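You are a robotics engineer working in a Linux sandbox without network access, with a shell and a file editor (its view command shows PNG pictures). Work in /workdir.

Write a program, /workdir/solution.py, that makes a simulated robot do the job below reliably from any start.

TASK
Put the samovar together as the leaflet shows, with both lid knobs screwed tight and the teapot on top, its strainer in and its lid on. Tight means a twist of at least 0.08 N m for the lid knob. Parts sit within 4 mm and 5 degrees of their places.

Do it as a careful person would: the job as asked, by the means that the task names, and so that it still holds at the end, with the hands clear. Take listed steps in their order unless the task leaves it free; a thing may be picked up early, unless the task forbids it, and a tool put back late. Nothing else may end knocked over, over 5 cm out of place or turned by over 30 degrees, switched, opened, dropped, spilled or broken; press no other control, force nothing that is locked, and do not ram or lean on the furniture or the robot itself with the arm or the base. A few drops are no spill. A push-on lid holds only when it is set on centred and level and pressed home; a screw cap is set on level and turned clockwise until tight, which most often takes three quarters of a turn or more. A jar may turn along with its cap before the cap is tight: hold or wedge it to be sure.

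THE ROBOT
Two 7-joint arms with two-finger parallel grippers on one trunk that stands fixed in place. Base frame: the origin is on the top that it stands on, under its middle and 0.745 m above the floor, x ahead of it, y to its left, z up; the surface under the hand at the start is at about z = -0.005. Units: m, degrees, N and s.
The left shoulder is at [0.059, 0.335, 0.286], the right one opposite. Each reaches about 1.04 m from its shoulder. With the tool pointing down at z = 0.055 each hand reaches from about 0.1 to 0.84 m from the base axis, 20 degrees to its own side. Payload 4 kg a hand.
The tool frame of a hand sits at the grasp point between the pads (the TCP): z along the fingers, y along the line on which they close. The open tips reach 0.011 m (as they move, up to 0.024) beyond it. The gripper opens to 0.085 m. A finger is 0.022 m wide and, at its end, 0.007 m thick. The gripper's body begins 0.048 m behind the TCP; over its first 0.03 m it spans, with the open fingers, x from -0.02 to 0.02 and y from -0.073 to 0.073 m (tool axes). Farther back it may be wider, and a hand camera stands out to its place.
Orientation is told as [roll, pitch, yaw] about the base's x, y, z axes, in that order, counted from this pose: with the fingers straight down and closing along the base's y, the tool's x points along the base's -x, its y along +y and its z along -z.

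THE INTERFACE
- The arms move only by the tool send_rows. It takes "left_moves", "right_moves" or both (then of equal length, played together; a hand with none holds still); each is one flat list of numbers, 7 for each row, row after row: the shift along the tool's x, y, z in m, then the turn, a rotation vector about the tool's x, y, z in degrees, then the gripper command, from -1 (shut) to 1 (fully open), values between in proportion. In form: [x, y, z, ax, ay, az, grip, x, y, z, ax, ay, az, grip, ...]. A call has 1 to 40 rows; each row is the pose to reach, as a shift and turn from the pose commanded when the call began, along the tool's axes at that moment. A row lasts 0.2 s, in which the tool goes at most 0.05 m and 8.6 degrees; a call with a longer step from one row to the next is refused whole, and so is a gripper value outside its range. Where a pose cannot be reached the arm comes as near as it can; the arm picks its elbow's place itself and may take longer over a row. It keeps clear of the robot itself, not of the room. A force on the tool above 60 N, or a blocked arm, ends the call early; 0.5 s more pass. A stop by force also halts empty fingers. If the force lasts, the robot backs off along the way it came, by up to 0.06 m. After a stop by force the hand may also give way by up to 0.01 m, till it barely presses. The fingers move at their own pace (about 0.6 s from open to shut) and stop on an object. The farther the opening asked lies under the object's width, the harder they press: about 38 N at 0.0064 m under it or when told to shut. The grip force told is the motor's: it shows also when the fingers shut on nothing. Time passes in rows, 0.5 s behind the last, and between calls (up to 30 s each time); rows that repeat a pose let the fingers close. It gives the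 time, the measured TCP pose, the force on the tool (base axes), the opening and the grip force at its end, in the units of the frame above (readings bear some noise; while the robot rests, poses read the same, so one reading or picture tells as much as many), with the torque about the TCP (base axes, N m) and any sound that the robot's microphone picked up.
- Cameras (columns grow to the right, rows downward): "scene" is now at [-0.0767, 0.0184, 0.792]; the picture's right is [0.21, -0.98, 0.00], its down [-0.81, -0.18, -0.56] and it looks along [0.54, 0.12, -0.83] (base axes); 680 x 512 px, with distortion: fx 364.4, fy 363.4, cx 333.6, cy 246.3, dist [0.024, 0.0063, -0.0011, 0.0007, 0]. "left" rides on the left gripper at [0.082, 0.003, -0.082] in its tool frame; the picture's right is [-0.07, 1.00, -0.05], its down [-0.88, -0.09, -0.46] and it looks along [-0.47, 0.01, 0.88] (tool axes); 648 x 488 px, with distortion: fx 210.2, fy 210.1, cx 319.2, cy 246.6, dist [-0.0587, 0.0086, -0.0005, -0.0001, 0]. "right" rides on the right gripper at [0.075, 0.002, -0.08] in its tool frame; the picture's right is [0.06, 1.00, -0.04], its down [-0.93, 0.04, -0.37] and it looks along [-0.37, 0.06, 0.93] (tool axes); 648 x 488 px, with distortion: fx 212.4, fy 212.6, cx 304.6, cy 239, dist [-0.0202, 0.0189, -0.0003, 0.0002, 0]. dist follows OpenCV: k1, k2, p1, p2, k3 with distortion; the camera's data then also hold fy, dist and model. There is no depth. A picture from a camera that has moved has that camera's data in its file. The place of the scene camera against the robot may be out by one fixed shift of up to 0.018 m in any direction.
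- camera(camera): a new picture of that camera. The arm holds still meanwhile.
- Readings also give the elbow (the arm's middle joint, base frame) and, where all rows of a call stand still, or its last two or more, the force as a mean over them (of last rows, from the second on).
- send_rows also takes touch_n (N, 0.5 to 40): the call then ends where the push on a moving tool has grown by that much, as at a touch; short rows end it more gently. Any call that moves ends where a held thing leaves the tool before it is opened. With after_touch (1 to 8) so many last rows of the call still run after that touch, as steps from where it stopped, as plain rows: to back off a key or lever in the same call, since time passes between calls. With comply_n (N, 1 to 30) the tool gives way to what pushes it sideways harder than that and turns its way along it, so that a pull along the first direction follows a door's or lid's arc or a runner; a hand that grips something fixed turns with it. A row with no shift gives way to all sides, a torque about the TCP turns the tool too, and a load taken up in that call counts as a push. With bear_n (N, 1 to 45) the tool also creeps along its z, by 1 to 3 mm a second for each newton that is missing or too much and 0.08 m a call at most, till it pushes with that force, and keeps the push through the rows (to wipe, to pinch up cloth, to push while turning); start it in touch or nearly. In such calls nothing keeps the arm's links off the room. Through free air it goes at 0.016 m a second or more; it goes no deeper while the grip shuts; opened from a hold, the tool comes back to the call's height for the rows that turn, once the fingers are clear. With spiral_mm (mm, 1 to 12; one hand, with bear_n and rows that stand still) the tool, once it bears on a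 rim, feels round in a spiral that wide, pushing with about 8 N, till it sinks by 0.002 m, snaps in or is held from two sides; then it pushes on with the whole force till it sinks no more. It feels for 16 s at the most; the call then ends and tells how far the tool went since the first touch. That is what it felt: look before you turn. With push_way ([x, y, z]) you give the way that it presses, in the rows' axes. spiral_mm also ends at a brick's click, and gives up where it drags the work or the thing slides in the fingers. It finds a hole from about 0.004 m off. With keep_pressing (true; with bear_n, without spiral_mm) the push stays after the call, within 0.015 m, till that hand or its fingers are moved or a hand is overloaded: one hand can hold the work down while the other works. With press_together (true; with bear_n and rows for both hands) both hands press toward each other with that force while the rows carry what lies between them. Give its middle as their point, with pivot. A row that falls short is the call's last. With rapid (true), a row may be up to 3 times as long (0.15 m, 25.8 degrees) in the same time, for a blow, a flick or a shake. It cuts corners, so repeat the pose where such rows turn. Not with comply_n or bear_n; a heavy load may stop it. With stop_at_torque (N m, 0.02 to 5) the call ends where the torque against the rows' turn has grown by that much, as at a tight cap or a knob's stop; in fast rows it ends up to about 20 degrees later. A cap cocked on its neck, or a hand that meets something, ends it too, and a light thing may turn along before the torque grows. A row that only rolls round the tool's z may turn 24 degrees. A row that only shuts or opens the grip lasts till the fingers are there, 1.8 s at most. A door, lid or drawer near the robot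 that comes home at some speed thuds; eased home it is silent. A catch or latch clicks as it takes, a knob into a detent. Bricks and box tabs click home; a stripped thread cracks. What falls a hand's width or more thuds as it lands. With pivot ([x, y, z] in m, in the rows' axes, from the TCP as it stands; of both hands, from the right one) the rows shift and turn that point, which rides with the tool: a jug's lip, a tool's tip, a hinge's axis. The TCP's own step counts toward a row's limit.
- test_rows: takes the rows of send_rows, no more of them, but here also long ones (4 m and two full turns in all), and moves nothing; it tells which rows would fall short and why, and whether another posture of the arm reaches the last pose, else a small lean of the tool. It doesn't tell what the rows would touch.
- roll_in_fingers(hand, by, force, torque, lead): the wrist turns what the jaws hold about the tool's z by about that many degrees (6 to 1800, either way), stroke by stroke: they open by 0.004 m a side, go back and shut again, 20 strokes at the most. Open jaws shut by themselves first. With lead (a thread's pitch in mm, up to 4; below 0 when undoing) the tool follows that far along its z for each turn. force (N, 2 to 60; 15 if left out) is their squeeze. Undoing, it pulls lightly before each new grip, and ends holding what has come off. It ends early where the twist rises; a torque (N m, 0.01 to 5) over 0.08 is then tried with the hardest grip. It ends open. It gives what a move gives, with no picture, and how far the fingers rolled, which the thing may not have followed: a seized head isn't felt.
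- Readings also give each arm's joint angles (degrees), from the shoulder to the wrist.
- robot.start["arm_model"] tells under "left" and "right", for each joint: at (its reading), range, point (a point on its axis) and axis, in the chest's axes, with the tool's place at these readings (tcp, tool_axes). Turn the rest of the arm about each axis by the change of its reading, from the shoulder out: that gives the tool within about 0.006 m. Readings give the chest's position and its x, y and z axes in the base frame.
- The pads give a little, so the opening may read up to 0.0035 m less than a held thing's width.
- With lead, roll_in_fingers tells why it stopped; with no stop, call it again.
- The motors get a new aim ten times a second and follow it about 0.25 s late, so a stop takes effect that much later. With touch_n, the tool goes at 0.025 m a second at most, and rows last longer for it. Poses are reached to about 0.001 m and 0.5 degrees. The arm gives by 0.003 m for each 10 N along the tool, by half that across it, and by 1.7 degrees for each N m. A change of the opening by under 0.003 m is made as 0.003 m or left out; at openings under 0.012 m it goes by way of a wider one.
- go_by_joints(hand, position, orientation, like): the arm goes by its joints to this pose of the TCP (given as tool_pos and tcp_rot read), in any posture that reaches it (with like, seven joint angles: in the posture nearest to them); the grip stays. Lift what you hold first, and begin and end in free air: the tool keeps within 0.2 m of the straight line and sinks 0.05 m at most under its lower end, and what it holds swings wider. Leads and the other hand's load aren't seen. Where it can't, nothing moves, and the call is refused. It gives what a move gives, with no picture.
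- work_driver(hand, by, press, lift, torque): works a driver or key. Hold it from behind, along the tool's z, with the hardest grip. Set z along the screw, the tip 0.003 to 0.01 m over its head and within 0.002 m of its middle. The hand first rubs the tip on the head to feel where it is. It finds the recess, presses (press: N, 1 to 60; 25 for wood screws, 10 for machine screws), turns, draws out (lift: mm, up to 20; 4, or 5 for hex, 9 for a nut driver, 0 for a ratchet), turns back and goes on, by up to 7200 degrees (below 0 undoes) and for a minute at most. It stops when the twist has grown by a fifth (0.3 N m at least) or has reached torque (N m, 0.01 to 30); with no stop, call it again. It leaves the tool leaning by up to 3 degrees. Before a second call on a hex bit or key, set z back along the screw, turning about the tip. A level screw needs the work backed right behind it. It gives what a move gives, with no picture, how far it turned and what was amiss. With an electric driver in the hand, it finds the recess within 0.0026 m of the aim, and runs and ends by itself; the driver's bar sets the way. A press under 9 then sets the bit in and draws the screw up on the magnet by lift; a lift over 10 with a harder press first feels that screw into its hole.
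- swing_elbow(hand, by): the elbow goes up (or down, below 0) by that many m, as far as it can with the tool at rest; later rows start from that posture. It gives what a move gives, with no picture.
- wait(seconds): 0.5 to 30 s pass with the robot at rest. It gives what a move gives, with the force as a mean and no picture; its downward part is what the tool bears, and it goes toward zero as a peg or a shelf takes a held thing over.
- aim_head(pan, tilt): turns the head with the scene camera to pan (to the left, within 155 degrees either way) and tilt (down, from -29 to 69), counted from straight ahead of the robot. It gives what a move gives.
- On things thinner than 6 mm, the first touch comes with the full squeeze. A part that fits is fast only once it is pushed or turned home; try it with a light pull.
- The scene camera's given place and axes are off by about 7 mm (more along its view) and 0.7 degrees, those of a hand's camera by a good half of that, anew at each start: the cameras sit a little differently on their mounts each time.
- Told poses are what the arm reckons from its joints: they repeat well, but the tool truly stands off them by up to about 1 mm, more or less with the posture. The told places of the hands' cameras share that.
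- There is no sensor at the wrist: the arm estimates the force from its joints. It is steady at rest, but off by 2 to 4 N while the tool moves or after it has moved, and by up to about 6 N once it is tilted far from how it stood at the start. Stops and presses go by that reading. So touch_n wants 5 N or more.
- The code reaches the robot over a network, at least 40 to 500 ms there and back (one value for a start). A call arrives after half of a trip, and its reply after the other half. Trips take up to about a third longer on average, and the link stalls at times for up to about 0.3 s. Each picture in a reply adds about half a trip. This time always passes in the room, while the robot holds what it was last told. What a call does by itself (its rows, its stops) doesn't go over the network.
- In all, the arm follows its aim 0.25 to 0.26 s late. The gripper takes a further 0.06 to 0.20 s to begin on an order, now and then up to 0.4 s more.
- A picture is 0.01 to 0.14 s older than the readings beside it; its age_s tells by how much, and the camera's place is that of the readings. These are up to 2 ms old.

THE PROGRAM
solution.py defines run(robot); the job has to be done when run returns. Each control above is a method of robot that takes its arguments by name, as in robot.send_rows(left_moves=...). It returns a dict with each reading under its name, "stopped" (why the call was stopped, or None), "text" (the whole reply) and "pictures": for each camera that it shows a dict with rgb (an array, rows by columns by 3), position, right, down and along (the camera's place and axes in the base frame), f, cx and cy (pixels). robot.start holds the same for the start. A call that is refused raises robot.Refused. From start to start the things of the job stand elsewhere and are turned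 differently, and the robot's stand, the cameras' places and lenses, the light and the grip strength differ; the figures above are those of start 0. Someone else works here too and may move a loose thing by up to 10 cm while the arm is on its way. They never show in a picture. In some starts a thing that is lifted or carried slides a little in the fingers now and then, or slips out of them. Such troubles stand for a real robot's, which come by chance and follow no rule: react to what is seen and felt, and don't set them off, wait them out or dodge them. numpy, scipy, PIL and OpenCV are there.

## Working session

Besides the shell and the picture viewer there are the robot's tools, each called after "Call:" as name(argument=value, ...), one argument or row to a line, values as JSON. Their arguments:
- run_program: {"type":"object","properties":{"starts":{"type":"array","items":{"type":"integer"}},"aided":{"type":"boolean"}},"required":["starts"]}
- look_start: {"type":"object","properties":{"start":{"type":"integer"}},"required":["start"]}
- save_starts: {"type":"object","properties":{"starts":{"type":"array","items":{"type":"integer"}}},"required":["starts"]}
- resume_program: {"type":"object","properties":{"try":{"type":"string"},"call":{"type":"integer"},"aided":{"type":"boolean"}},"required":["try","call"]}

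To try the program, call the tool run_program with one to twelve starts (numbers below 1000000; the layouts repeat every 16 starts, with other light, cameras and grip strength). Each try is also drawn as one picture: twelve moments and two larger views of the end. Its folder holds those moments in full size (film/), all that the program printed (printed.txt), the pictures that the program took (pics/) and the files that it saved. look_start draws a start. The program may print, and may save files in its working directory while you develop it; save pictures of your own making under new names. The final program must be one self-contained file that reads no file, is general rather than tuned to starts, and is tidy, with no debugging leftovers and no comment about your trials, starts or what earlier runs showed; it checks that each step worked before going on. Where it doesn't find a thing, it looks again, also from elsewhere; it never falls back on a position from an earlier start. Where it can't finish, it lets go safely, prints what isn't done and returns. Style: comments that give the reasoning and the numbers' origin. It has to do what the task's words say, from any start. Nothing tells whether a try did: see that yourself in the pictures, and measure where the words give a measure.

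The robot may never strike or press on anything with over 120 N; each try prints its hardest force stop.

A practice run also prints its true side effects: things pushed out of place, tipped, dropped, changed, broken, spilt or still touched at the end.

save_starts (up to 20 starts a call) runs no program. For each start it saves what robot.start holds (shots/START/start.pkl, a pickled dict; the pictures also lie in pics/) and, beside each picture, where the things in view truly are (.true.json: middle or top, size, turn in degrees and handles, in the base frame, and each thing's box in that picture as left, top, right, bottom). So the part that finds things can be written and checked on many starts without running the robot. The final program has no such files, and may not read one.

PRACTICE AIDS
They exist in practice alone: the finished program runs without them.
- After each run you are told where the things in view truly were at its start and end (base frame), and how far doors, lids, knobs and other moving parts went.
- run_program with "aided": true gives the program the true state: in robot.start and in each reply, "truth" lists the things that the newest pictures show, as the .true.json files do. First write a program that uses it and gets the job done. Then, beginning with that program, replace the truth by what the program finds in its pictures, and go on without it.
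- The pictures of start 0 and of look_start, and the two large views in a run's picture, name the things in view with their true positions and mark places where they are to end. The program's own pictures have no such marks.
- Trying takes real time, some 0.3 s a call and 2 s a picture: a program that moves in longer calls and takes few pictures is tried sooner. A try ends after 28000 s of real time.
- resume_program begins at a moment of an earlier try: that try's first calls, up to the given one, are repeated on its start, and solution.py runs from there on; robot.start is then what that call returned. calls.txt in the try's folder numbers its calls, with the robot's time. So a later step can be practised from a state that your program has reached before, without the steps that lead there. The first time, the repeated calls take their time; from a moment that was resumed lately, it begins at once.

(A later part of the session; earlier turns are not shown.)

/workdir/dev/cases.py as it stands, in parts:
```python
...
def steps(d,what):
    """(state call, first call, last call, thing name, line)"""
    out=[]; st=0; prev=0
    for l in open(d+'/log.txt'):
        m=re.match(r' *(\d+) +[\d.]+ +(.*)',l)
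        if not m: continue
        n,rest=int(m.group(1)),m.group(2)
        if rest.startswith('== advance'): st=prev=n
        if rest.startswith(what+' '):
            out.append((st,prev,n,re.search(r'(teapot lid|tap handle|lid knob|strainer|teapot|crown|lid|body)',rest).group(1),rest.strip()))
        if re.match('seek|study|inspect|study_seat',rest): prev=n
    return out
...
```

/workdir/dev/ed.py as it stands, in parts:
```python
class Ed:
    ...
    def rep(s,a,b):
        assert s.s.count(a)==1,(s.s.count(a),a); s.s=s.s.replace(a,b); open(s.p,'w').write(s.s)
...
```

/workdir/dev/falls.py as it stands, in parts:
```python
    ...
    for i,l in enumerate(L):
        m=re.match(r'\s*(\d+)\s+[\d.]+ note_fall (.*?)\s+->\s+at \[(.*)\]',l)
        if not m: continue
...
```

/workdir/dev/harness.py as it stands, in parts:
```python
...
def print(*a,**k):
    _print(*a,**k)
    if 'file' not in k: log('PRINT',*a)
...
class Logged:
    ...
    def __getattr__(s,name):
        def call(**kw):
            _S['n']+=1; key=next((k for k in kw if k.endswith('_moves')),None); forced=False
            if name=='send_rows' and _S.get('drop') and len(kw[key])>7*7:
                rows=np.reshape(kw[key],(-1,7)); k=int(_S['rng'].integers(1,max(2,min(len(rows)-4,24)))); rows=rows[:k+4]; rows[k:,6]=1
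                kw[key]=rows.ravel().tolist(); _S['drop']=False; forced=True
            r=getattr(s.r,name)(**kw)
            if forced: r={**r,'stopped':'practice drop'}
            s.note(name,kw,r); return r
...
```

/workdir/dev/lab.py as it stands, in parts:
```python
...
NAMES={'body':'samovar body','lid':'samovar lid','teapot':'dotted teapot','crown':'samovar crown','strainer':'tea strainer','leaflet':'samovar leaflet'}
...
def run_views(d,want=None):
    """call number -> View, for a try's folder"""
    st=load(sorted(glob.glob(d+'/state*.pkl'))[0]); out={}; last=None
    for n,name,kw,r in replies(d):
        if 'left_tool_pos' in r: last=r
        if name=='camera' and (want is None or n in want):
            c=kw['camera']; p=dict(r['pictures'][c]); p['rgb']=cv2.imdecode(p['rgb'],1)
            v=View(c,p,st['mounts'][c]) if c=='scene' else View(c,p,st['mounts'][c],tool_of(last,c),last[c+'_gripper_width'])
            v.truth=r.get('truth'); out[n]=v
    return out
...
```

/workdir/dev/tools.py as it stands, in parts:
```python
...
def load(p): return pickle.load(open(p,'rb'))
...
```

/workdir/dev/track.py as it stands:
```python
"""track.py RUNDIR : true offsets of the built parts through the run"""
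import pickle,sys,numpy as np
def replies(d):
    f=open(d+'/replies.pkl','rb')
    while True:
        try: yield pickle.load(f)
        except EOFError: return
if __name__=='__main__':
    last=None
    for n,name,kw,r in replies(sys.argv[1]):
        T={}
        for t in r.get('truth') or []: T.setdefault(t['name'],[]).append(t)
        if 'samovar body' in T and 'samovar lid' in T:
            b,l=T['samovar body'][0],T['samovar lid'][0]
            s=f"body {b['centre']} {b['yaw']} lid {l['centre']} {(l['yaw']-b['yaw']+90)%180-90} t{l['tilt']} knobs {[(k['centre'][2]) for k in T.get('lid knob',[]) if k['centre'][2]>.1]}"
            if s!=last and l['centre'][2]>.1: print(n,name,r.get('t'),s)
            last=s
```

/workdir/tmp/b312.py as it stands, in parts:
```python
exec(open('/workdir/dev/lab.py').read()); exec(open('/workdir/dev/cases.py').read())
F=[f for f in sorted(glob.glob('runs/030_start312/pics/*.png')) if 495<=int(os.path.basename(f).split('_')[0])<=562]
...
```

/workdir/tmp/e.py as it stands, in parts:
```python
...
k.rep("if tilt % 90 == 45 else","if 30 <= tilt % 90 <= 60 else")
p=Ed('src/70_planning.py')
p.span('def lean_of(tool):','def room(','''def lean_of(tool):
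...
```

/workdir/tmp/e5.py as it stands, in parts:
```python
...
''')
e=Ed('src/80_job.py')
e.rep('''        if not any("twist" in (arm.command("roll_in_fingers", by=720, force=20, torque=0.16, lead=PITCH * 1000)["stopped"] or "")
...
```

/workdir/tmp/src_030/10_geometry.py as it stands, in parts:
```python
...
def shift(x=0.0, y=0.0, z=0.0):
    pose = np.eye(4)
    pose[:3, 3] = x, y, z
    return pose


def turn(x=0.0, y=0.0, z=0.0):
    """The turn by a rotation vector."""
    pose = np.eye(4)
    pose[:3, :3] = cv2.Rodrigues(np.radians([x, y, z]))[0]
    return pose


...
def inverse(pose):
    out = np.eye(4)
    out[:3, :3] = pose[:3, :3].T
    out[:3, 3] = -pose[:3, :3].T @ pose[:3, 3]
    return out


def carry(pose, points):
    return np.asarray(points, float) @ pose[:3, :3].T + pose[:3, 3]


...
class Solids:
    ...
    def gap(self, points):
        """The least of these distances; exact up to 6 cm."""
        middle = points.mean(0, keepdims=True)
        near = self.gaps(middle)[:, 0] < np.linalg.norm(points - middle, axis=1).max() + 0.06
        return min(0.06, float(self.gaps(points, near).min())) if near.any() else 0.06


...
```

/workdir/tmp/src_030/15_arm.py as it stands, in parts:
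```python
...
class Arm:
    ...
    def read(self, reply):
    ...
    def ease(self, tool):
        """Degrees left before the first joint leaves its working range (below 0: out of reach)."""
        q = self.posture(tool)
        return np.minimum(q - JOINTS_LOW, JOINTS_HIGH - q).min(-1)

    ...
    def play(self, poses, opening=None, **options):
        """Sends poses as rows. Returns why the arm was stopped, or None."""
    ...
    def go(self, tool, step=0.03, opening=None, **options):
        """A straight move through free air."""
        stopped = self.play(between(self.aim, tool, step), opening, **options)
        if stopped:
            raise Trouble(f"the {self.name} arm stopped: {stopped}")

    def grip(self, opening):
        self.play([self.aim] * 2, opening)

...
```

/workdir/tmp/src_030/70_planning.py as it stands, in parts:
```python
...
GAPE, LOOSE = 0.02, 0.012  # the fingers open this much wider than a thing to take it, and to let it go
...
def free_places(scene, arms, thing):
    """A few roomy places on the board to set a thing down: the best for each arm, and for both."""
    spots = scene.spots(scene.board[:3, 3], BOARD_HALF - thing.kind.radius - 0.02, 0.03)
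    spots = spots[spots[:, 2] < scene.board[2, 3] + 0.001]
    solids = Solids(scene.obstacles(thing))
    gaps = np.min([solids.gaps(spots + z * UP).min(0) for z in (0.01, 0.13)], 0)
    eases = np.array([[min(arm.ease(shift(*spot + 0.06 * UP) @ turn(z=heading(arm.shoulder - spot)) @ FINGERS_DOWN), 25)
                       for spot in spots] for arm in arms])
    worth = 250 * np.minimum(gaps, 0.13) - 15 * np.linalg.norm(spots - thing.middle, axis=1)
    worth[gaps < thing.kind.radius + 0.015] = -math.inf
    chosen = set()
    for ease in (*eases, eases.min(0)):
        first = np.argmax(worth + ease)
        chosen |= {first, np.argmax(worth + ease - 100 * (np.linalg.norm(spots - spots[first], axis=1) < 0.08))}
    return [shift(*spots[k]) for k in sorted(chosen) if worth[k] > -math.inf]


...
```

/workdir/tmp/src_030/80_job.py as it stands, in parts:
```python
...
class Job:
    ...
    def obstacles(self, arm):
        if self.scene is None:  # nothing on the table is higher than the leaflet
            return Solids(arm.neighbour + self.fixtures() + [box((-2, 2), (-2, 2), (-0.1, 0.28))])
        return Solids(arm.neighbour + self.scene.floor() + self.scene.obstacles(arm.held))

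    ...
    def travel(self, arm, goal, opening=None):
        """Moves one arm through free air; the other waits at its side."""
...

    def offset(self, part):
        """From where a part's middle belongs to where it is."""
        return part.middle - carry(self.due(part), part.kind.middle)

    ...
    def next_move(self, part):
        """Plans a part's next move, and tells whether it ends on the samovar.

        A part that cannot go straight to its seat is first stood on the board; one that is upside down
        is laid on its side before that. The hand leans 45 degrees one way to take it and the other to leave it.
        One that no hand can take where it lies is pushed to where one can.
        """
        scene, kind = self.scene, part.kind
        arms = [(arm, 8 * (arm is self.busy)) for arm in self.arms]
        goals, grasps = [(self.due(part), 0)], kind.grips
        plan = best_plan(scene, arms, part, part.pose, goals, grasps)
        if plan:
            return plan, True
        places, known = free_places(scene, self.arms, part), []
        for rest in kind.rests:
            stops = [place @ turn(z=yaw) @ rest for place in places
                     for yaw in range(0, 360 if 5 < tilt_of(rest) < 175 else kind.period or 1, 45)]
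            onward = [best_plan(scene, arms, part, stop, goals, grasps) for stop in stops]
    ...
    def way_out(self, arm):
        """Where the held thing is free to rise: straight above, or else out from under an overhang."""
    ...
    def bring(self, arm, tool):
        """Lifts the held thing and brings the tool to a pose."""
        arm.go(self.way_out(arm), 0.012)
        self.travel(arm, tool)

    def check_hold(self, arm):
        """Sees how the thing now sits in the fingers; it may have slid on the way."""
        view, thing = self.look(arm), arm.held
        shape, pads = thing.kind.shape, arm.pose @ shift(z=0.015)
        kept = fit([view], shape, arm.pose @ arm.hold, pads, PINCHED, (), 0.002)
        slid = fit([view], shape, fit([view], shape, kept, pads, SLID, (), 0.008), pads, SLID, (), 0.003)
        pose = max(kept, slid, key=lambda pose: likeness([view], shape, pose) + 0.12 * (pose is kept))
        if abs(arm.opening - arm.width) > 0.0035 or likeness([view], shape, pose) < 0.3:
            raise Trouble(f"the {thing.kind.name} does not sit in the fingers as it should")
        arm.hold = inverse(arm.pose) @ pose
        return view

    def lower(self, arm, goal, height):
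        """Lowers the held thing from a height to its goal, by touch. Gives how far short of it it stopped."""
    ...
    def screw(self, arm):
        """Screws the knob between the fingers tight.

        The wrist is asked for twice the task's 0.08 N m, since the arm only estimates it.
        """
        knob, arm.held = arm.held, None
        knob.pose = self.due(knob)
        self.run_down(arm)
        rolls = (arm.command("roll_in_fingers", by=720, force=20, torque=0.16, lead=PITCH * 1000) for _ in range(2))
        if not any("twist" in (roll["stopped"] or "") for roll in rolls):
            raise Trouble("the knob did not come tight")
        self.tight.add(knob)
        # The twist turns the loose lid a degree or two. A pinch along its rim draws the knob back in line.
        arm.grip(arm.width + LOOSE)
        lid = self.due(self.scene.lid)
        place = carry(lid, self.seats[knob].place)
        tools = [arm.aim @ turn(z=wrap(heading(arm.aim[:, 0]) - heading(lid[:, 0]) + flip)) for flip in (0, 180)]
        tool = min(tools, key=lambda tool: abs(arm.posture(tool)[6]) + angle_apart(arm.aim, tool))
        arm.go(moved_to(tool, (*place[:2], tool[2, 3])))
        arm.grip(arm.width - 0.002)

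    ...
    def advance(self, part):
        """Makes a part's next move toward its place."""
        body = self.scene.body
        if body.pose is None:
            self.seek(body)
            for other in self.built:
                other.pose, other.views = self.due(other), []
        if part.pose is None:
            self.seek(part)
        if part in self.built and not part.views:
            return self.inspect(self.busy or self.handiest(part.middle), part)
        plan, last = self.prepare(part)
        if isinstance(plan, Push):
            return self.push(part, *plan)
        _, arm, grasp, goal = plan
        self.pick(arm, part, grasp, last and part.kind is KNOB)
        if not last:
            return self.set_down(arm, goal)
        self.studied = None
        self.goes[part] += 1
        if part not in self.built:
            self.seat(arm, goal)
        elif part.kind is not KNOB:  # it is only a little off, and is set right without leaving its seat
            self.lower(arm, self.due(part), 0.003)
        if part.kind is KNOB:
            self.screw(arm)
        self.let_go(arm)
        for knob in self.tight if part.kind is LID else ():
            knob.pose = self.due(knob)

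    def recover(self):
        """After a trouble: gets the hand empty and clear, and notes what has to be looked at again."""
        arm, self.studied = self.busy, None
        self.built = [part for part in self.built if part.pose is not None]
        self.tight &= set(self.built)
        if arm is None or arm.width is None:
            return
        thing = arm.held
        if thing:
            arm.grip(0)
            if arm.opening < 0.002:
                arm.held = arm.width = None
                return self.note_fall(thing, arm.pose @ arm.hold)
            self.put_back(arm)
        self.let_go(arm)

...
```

View /workdir/tmp/x.png

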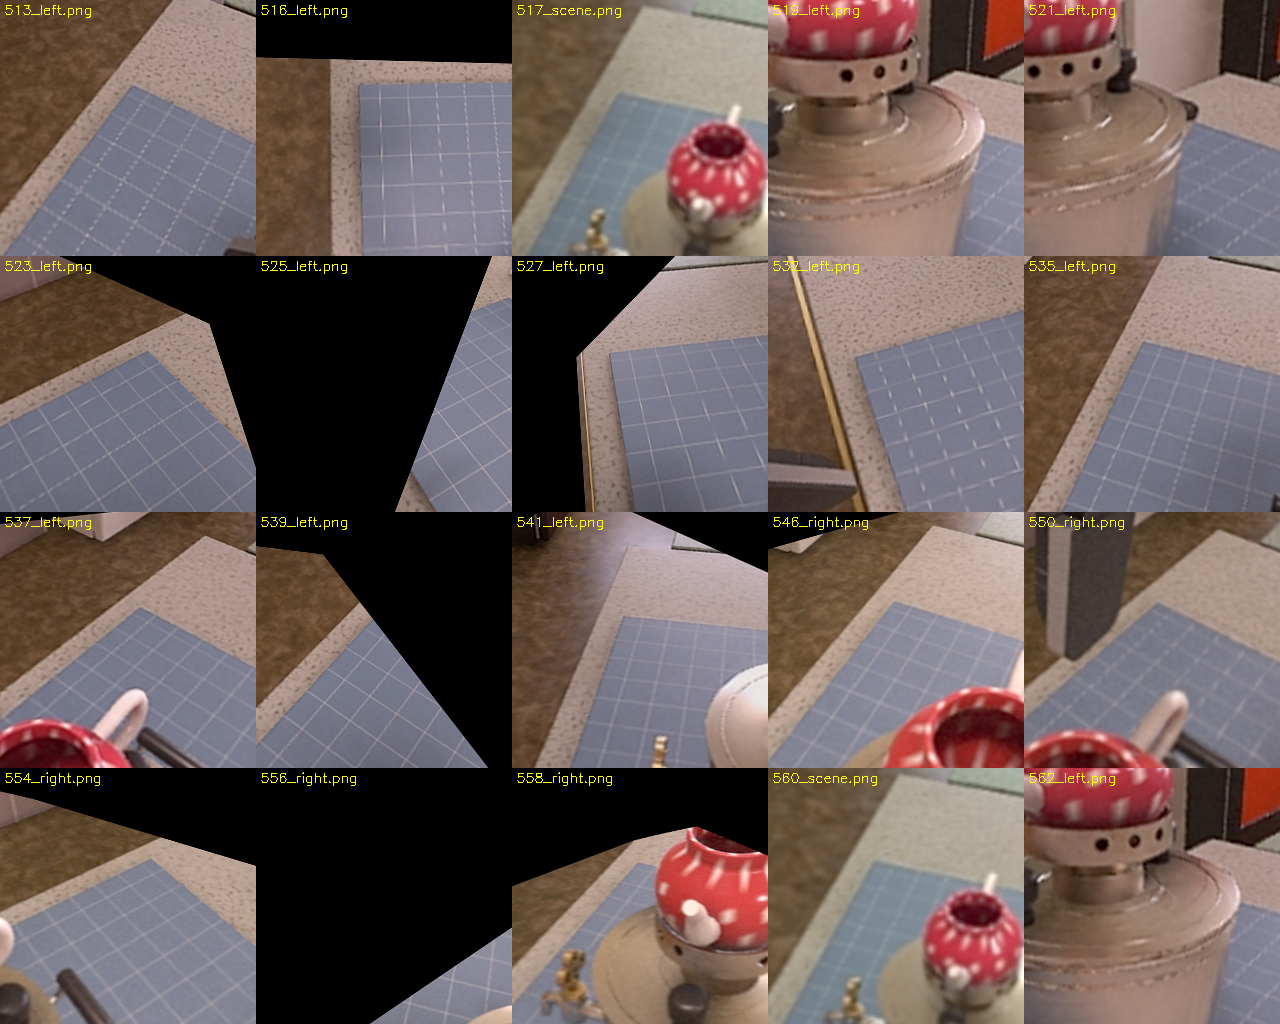

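```bash
cd /workdir && export OMP_NUM_THREADS=1 OPENBLAS_NUM_THREADS=1 && sed -n 496,502p runs/030_start312/calls.txt; cat > dev/falls2.py <<'E'
"""Where dropped things ended, in the board's frame."""
exec(open('/workdir/dev/lab.py').read())
import re
rows=[]
for d in sys.argv[1:]:
    if not os.path.exists(d+'/log.txt') or 'note_fall' not in open(d+'/log.txt').read(): continue
    L=open(d+'/log.txt').read().splitlines(); R={n:r.get('truth') for n,name,kw,r in replies(d)}; B=inverse(load(sorted(glob.glob(d+'/state*.pkl'))[0])['board'])
    for i,l in enumerate(L):
        m=re.match(r'\s*(\d+)\s+[\d.]+ note_fall (.*?)\s+->\s+at \[(.*)\]',l)
        if not m: continue
        n,name,p=int(m[1]),m[2],np.array(m[3].split(),float); real='practice' not in ''.join(L[i-3:i]); out='gone?'
        before=[t['centre'] for k in range(n-12,n) for t in R.get(k) or [] if t['name']==name=='lid knob']
        for k in range(n+6,n+50):
            ts=[t for t in R.get(k) or [] if t['name']==NAMES.get(name,name) and t['centre'] not in before]
            if ts: t=min(ts,key=lambda t:math.dist(t['centre'][:2],p[:2])); out=f"{carry(B,t['centre']).round(2)} d={math.dist(t['centre'][:2],p[:2]):.2f} t{t['tilt']}"; break
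        rows.append((name,round(p[2],2),f"{d[13:]} {'R' if real else 'p'} {carry(B,p)[:2].round(2)} -> {out}"))
for r in sorted(rows): print(*r)
E
python3 dev/falls2.py runs/02[3-7]* | sed -E 's/  +/ /g; s/\[ /[/g'
```

```text
496 1103.8 s camera
497 1109.6 s send_rows
498 1112.6 s send_rows
499 1113.9 s send_rows
500 1114.2 s camera
501 1116.9 s send_rows
502 1118.3 s swing_elbow
crown 0.04 t266 R [0.17 -0.16] -> [0.16 -0.15 0.02] d=0.01 t0
crown 0.04 t266 R [0.2 -0.15] -> [0.17 -0.16 0.02] d=0.03 t0
crown 0.05 t273 R [0.1 -0.15] -> [0.1 -0.16 0.02] d=0.01 t0
crown 0.05 t273 R [0.11 -0.15] -> [0.1 -0.15 0.02] d=0.01 t0
crown 0.05 t273 R [0.19 -0.11] -> [0.15 -0.1 0.02] d=0.04 t0
crown 0.05 t273 R [0.2 -0.11] -> [0.19 -0.11 0.02] d=0.00 t0
crown 0.14 t273 R [0.13 -0.09] -> [0.11 -0.15 0.02] d=0.06 t0
crown 0.19 t248 p [0.09 -0.01] -> [0.16 -0.03 0.03] d=0.07 t0
crown 0.2 t250 p [0.07 -0.06] -> [-0.13 -1.21 -0.71] d=1.17 t59
crown 0.22 t259 p [0.06 -0. ] -> [0.11 -0.05 0.02] d=0.07 t0
crown 0.23 t243 p [0. 0.06] -> [0.12 -0.14 0.03] d=0.23 t175
crown 0.24 t245 p [0.02 0.02] -> [0.09 0. 0.04] d=0.08 t59
crown 0.24 t255 p [0. 0.05] -> [0.09 -0.1 0.03] d=0.17 t175
crown 0.24 t271 p [0.01 0.05] -> [0.09 -0.12 0.03] d=0.18 t175
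crown 0.26 t247 p [0.03 0.03] -> [0.09 -0.01 0.03] d=0.07 t0
lid 0.04 t248 R [-0.24 0.07] -> [-0.24 0.07 0.02] d=0.00 t0
lid 0.04 t266 R [-0.24 0.02] -> [-0.24 0.02 0.02] d=0.00 t0
lid 0.16 t248 R [-0.24 0.07] -> [-0.24 0.07 0.02] d=0.00 t0
lid 0.17 t279 R [-0.22 0.08] -> [-0.26 0.08 0.02] d=0.04 t0
lid 0.21 t253 p [-0.02 0.05] -> [-0.23 -0.03 0.02] d=0.23 t180
lid 0.22 t247 p [-0.11 0.07] -> [-0.18 0.08 0.02] d=0.08 t0
lid 0.25 t246 p [-0.05 0.04] -> [-0.21 -0.01 0.02] d=0.17 t180
lid knob 0.02 t244 R [-0.32 -0.04] -> [-0.33 -0.03 0.06] d=0.01 t0
lid knob 0.05 t245 R [-0.14 -0.13] -> [-0.14 -0.13 0.02] d=0.00 t0
lid knob 0.06 t274 R [-0.15 -0.12] -> [-0.14 -0.13 0.06] d=0.02 t90
lid knob 0.11 t274 R [-0.15 -0.14] -> [-0.24 -0.13 0.01] d=0.08 t90
lid knob 0.12 t226 R [-0.21 -0.03] -> [-0.17 0.03 0.08] d=0.07 t90
lid knob 0.12 t239 R [-0.06 -0.13] -> [-0.11 -0.06 0.01] d=0.08 t90
lid knob 0.12 t243 p [-0.16 -0.13] -> [-0.18 -0.15 0.06] d=0.02 t90
lid knob 0.12 t245 p [-0.09 -0.15] -> [-0.11 -0.15 0.01] d=0.02 t90
lid knob 0.12 t245 p [-0.17 -0.06] -> [-0.23 -0.02 0.06] d=0.08 t90
lid knob 0.12 t248 R [-0.02 -0.15] -> [0.04 -0.12 0.01] d=0.07 t90
lid knob 0.12 t255 p [-0.06 -0.13] -> [-0.07 -0.15 0.06] d=0.02 t90
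lid knob 0.12 t257 p [-0.19 -0.05] -> gone?
lid knob 0.12 t264 R [-0.21 -0.01] -> [-0.16 0.11 0.01] d=0.12 t90
lid knob 0.12 t267 p [-0.13 -0.14] -> [-0.16 -0.12 0.01] d=0.03 t90
lid knob 0.12 t270 R [-0.22 -0.01] -> [-0.19 -0.04 0.01] d=0.04 t90
lid knob 0.13 t241 R [-0.16 -0.14] -> [-0.07 -0.11 0.01] d=0.09 t90
lid knob 0.13 t243 p [-0.33 0.05] -> [-0.33 0.06 0.01] d=0.01 t90
lid knob 0.13 t267 p [-0.24 -0.04] -> [-0.16 -0.12 0.01] d=0.12 t90
lid knob 0.14 t266 p [-0.24 0.07] -> [-0.18 -0. 0.06] d=0.09 t90
lid knob 0.15 t256 p [-0.12 -0.07] -> gone?
lid knob 0.15 t271 p [-0.16 -0.12] -> [-0.16 -0.15 0.06] d=0.03 t180
lid knob 0.16 t255 p [-0.07 -0.12] -> [0.02 -0.07 0.01] d=0.10 t90
lid knob 0.16 t270 p [-0.19 -0.06] -> [-0.11 -0.05 0.01] d=0.08 t90
lid knob 0.17 t247 p [-0.19 -0.03] -> [-0.27 -0.14 0.01] d=0.14 t90
lid knob 0.17 t264 p [-0.19 -0.05] -> [-0.3 0.06 0.01] d=0.16 t90
lid knob 0.17 t270 R [-0.12 -0.01] -> [0.06 0.06 0.18] d=0.20 t0
lid knob 0.21 t263 p [-0.1 0.01] -> [-0.06 0.06 0.18] d=0.07 t0
lid knob 0.21 t271 p [-0.02 -0.02] -> [-0.09 -0.2 0.05] d=0.19 t180
lid knob 0.22 t247 p [0.14 0.13] -> [0.17 0.07 0.01] d=0.07 t90
lid knob 0.23 t266 p [0.03 0.01] -> [-0.06 -0.07 0.06] d=0.13 t90
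lid knob 0.24 t270 p [0.02 0.04] -> [-0.12 -0. 0.02] d=0.14 t180
strainer 0.08 t232 R [-0.19 -0.11] -> [-0.19 -0.11 0.02] d=0.01 t180
strainer 0.09 t279 R [0.28 -0.12] -> [0.31 -0.14 0.02] d=0.04 t0
strainer 0.14 t232 R [-0.19 -0.11] -> [-0.18 -0.12 0.02] d=0.01 t180
strainer 0.14 t232 R [-0.19 -0.11] -> [-0.19 -0.11 0.02] d=0.00 t180
strainer 0.14 t232 R [-0.19 -0.11] -> [-0.2 -0.1 0.02] d=0.02 t180
strainer 0.21 t249 p [0.18 -0.03] -> [0.22 -0.16 0.02] d=0.13 t180
strainer 0.22 t244 p [0.17 -0.07] -> [0.2 -0.02 0.02] d=0.06 t180
strainer 0.23 t241 p [-0.19 -0.1 ] -> [-0.01 -0.34 -0.73] d=0.30 t74
strainer 0.23 t247 p [0.1 -0.05] -> gone?
strainer 0.23 t266 p [-0.15 -0.06] -> [-0.23 -0.09 0.02] d=0.09 t0
strainer 0.25 t232 R [-0.19 -0. ] -> [-0.18 0.11 0.02] d=0.11 t180
strainer 0.29 t243 p [-0.13 0.05] -> [-0.09 0.08 0.02] d=0.05 t180
strainer 0.29 t271 p [-0.08 -0.04] -> [-0.13 -0.12 -0.73] d=0.10 t0
strainer 0.3 t270 p [-0.03 0.02] -> [0.1 -0.15 0.02] d=0.22 t74
tap handle 0.05 t259 R [-0.03 -0.13] -> [-0.03 -0.13 0.03] d=0.00 t0
tap handle 0.08 t240 p [0.16 -0.13] -> [0.09 -0.14 0.01] d=0.07 t101
tap handle 0.11 t240 R [0. -0.06] -> [0. -0.12 0.01] d=0.06 t101
tap handle 0.11 t245 p [0.02 -0.08] -> [0.05 -0.1 0.03] d=0.03 t0
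tap handle 0.11 t248 p [0.01 -0.08] -> [0.04 -0.07 0.01] d=0.03 t101
tap handle 0.11 t258 R [0. -0.06] -> [-0. -0.08 0.01] d=0.02 t101
tap handle 0.11 t270 p [-0.07 -0.12] -> [-0.06 -0.11 0.01] d=0.01 t101
tap handle 0.11 t287 R [0.01 -0.16] -> [0.02 -0.14 0.01] d=0.02 t72
tap handle 0.12 t253 p [-0.03 -0.08] -> [-0.09 -0.11 0.03] d=0.07 t0
tap handle 0.12 t258 R [-0.19 -0.11] -> [-0.29 -0.08 0.01] d=0.11 t101
tap handle 0.13 t258 R [-0.19 -0.13] -> [-0.27 -0.09 0.01] d=0.09 t101
teapot 0.05 t230 R [0.22 0.07] -> [0.22 0.07 0.04] d=0.00 t0
teapot 0.14 t256 p [0.24 0.05] -> [0.22 0.03 0.04] d=0.04 t0
teapot 0.15 t239 R [0.2 0.04] -> [0.25 0.05 0.04] d=0.06 t0
teapot 0.18 t258 p [0.15 0.08] -> [0.19 0.15 0.04] d=0.08 t56
teapot 0.21 t263 p [0.13 0.02] -> [0.23 0.04 0.04] d=0.10 t0
teapot 0.23 t245 p [0.1 0.04] -> [0.21 0.01 0.04] d=0.11 t57
teapot lid 0.04 t264 R [-0.16 -0.14] -> [-0.16 -0.15 0.01] d=0.01 t0
teapot lid 0.17 t262 p [0.21 -0.01] -> [0.35 -0.08 0.01] d=0.15 t140
teapot lid 0.2 t258 p [0.15 -0.12] -> [0.22 -0.15 0.01] d=0.08 t0
teapot lid 0.21 t270 p [0.15 -0.05] -> [0.23 -0.09 0.01] d=0.09 t0
teapot lid 0.24 t248 p [0.14 -0.05] -> [0.19 -0.05 0.01] d=0.05 t0
teapot lid 0.28 t244 p [-0.05 -0.02] -> [-0.1 -0.07 0.01] d=0.07 t0
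teapot lid 0.3 t256 p [0.04 0.02] -> [0.11 -0.01 0.01] d=0.07 t0
teapot lid 0.32 t263 p [-0.05 0.05] -> [-0.18 -0.01 0.01] d=0.15 t0
teapot lid 0.32 t267 p [0.02 0.03] -> [0.06 -0.09 0.01] d=0.12 t140
teapot lid 0.33 t260 p [-0.02 0.03] -> [-0.06 -0.03 0.01] d=0.07 t0
teapot lid 0.35 t264 p [0.23 -0.01] -> [0.38 0.05 0.01] d=0.16 t140
```

```bash
cd /workdir && export OMP_NUM_THREADS=1 OPENBLAS_NUM_THREADS=1 && cat > tmp/e10.py <<'E'
import sys; sys.path.insert(0,'dev')
from ed import Ed
e=Ed('src/80_job.py')
e.rep('''        """Lifts the held thing and brings the tool to a pose."""
        arm.go(self.way_out(arm), 0.012)
        self.travel(arm, tool)
''','''        """Lifts the held thing and brings the tool to a pose.

        The board lies along the table's edge. While the thing is still low, it is drawn in toward the board's
        middle line as far as there is room, so that it stays on the table if it slips out.
        """
        def roomy(pose):
            return all(arm.ease(shift(z=up) @ pose) > 3 and arm.gap(shift(z=up) @ pose, points, solids) > 0.025
                       for up in (0, 0.05, 0.1, 0.15))

        arm.go(self.way_out(arm), 0.012)
        board, solids, points = self.scene.board, self.obstacles(arm), arm.points()
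        out = -carry(inverse(board), arm.aim[:3, 3])[1]
        inward = [shift(*far * board[:3, 1]) @ arm.aim for far in np.arange(0.02, out, 0.02)]
        for pose in list(itertools.takewhile(roomy, inward))[-1:]:
            arm.go(pose)
        self.travel(arm, tool)
''')
e.rep('''        # The twist turns the loose lid a degree or two. A pinch along its rim draws the knob back in line.
        arm.grip(arm.width + LOOSE)
        lid = self.due(self.scene.lid)
''','''        # The twist turns the loose lid a few degrees. A pinch along its rim draws the knob back in line,
        # and a degree further, which the lid takes up by sliding within its play.
        arm.grip(arm.width + LOOSE)
        lid = self.due(self.scene.lid) @ turn(z=1)
''')
e.rep('''    def offset(self, part):
''','''    def aim_for(self, part):
        """Where a part is set. From the teapot up the seats have 2 mm of play, which must not add up to one side."""
        body, due = self.scene.body, self.due(part)
        if self.seats[part].base in (body, self.scene.lid):
            return due
        return shift(*np.clip((body.middle - due[:3, 3])[:2] / 2, -0.0007, 0.0007)) @ due

    def offset(self, part):
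''')
e.rep("goals, grasps = [(self.due(part), 0)], kind.grips","goals, grasps = [(self.aim_for(part), 0)], kind.grips")
e.rep("self.lower(arm, self.due(part), 0.003)","self.lower(arm, self.aim_for(part), 0.0025)")
e=Ed('src/70_planning.py')
e.rep('''    worth[gaps < thing.kind.radius + 0.015] = -math.inf
''','''    worth += 60 * np.minimum(carry(inverse(scene.board), spots)[:, 1] + 0.04, 0)  # away from the table's edge
    worth[gaps < thing.kind.radius + 0.015] = -math.inf
''')
E
python3 tmp/e10.py; (python3 dev/dry.py 0 1 2 3 4 5 6 7 > tmp/m1.txt & python3 dev/dry.py 8 9 10 11 12 13 14 15 > tmp/m5.txt; wait); cat tmp/m1.txt tmp/m5.txt | sed 's/lidb/k/g'; python3 dev/build.py
```

```text
0 660s cpu24 11v tape:r1/0w lidd:r0/0 k:r0/90 k:r45/45 k:r0/0 k:r15/105 k:r30/60 k:r0/0 cron:r0/0 teat:r0/0 strr:r15/15 tead:r15/15
1 677s cpu33 11v tape:r1/0w lidd:r0/0 k:r0/90 k:r45/45 k:r0/0 k:r0/90 k:r45/45 k:r0/0 cron:r0/0 teat:r0/0 strr:r15/15 tead:r0/0
2 675s cpu26 11v tape:r0/0w lidd:r1/0 k:r0/90 k:r45/45 k:r0/0 k:l21/90 k:l45/45 k:l0/0 cron:l0/0 teat:r1/0 strr:r1/0 tead:r18/45
3 671s cpu30 11v tape:r1/0w lidd:r0/0 k:r15/90 k:r30/60 k:r0/0 k:r15/105 k:r30/60 k:r0/0 cron:r0/0 teat:r0/0 strr:r15/15 tead:r30/30
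4 636s cpu23 11v tape:r1/0w lidd:r0/0 k:r0/90 k:r30/60 k:r0/0 k:l45/45 k:l0/0 cron:l0/0 teat:r0/0 strr:r1/0 tead:r0/0
5 634s cpu21 10v tape:l0/0w lidd:r0/0 k:l30/60 k:l0/0 k:l0/90 k:l45/45 k:l0/0 cron:l0/0 teat:r0/0 strr:r0/0 tead:r15/15
6 634s cpu13 11v tape:r0/0w lidd:r0/0 k:l30/60 k:l0/0 k:l45/45 k:l0/0 cron:r0/0 teat:r1/0 strr:r15/15 tead:r0/0
7 663s cpu20 11v tape:l1/0w lidd:l10/10 k:l0/90 k:l30/60 k:l0/0 k:l45/45 k:l0/0 cron:r0/0 teat:r8/8 strr:r15/15 tead:l15/15
8 682s cpu25 11v tape:l15/15w lidd:l10/10 k:l30/60 k:l0/0 k:l0/90 k:l45/45 k:l0/0 cron:r0/0 teat:r8/8 strr:l29/30 tead:r15/15
9 604s cpu13 10v tape:r1/0w lidd:r0/0 k:r45/45 k:r0/0 k:r45/45 k:r0/0 cron:r0/0 teat:r0/0 strr:r15/15 tead:r0/0
10 615s cpu18 10v tape:r15/15w lidd:r0/0 k:r30/60 k:r0/0 k:r0/90 k:r30/60 k:r0/0 cron:r0/0 teat:r0/0 strr:r0/0 tead:r0/0
11 631s cpu19 11v tape:r0/0w lidd:r0/0 k:r45/135 k:r30/60 k:r0/0 k:r30/60 k:r0/0 cron:r1/0 teat:r1/0 strr:r15/15 tead:r0/0
12 662s cpu22 11v tape:l0/0w lidd:r0/0 k:l60/30 k:l0/0 k:l15/75 k:l45/45 k:l0/0 cron:r0/0 teat:r0/0 strr:r15/15 tead:r15/15
13 664s cpu26 11v tape:l1/0w lidd:r0/0 k:r15/105 k:r30/60 k:r0/0 k:r0/90 k:r30/60 k:r0/0 cron:r0/0 teat:r0/0 strr:r0/0 tead:r15/15
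14 673s cpu20 11v tape:l0/0w lidd:r0/0 k:l30/120 k:r45/45 k:r0/0 k:l30/60 k:l0/0 cron:r0/0 teat:r0/0 strr:r15/15 tead:r15/15
15 630s cpu22 10v tape:r0/0w lidd:r0/0 k:l45/45 k:l0/0 k:r0/90 k:r30/60 k:r0/0 cron:r0/0 teat:r1/0 strr:r1/0 tead:r0/0
2127 lines
```

```bash
cd /workdir; ls; wc -l src/*.py; ls runs | tail -20; cat dev/build.py
```

```text
data
dev
log.txt
pics
replies.pkl
runs
shots
solution.py
src
start0
tmp
   171 src/10_geometry.py
   232 src/15_arm.py
    87 src/20_shapes.py
   163 src/25_parts.py
   242 src/40_views.py
   130 src/50_finding.py
   171 src/60_scene.py
   164 src/70_planning.py
   628 src/80_job.py
  1988 total
027_start279
027_start280
027_start281
027_start283
027_start285
027_start287
028_start287
029_start287
030_start301
030_start302
030_start303
030_start304
030_start305
030_start306
030_start307
030_start308
030_start309
030_start310
030_start311
030_start312
"""build.py [final | STATEFILE]"""
import glob,sys,base64,zlib
src='\n\n\n'.join(open(f).read().strip('\n') for f in sorted(glob.glob('/workdir/src/*.py')))+'\n'
arg=sys.argv[1] if len(sys.argv)>1 else None
if arg!='final':
    src+='\nDROPS=%s\n'%__import__('os').environ.get('DROPS','{}')
    src+='\nRESUME=%r\n'%(base64.b64encode(zlib.compress(open(arg,'rb').read())) if arg else None)+open('/workdir/dev/harness.py').read()
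open('/workdir/solution.py','w').write(src); print(len(src.splitlines()),'lines')
```

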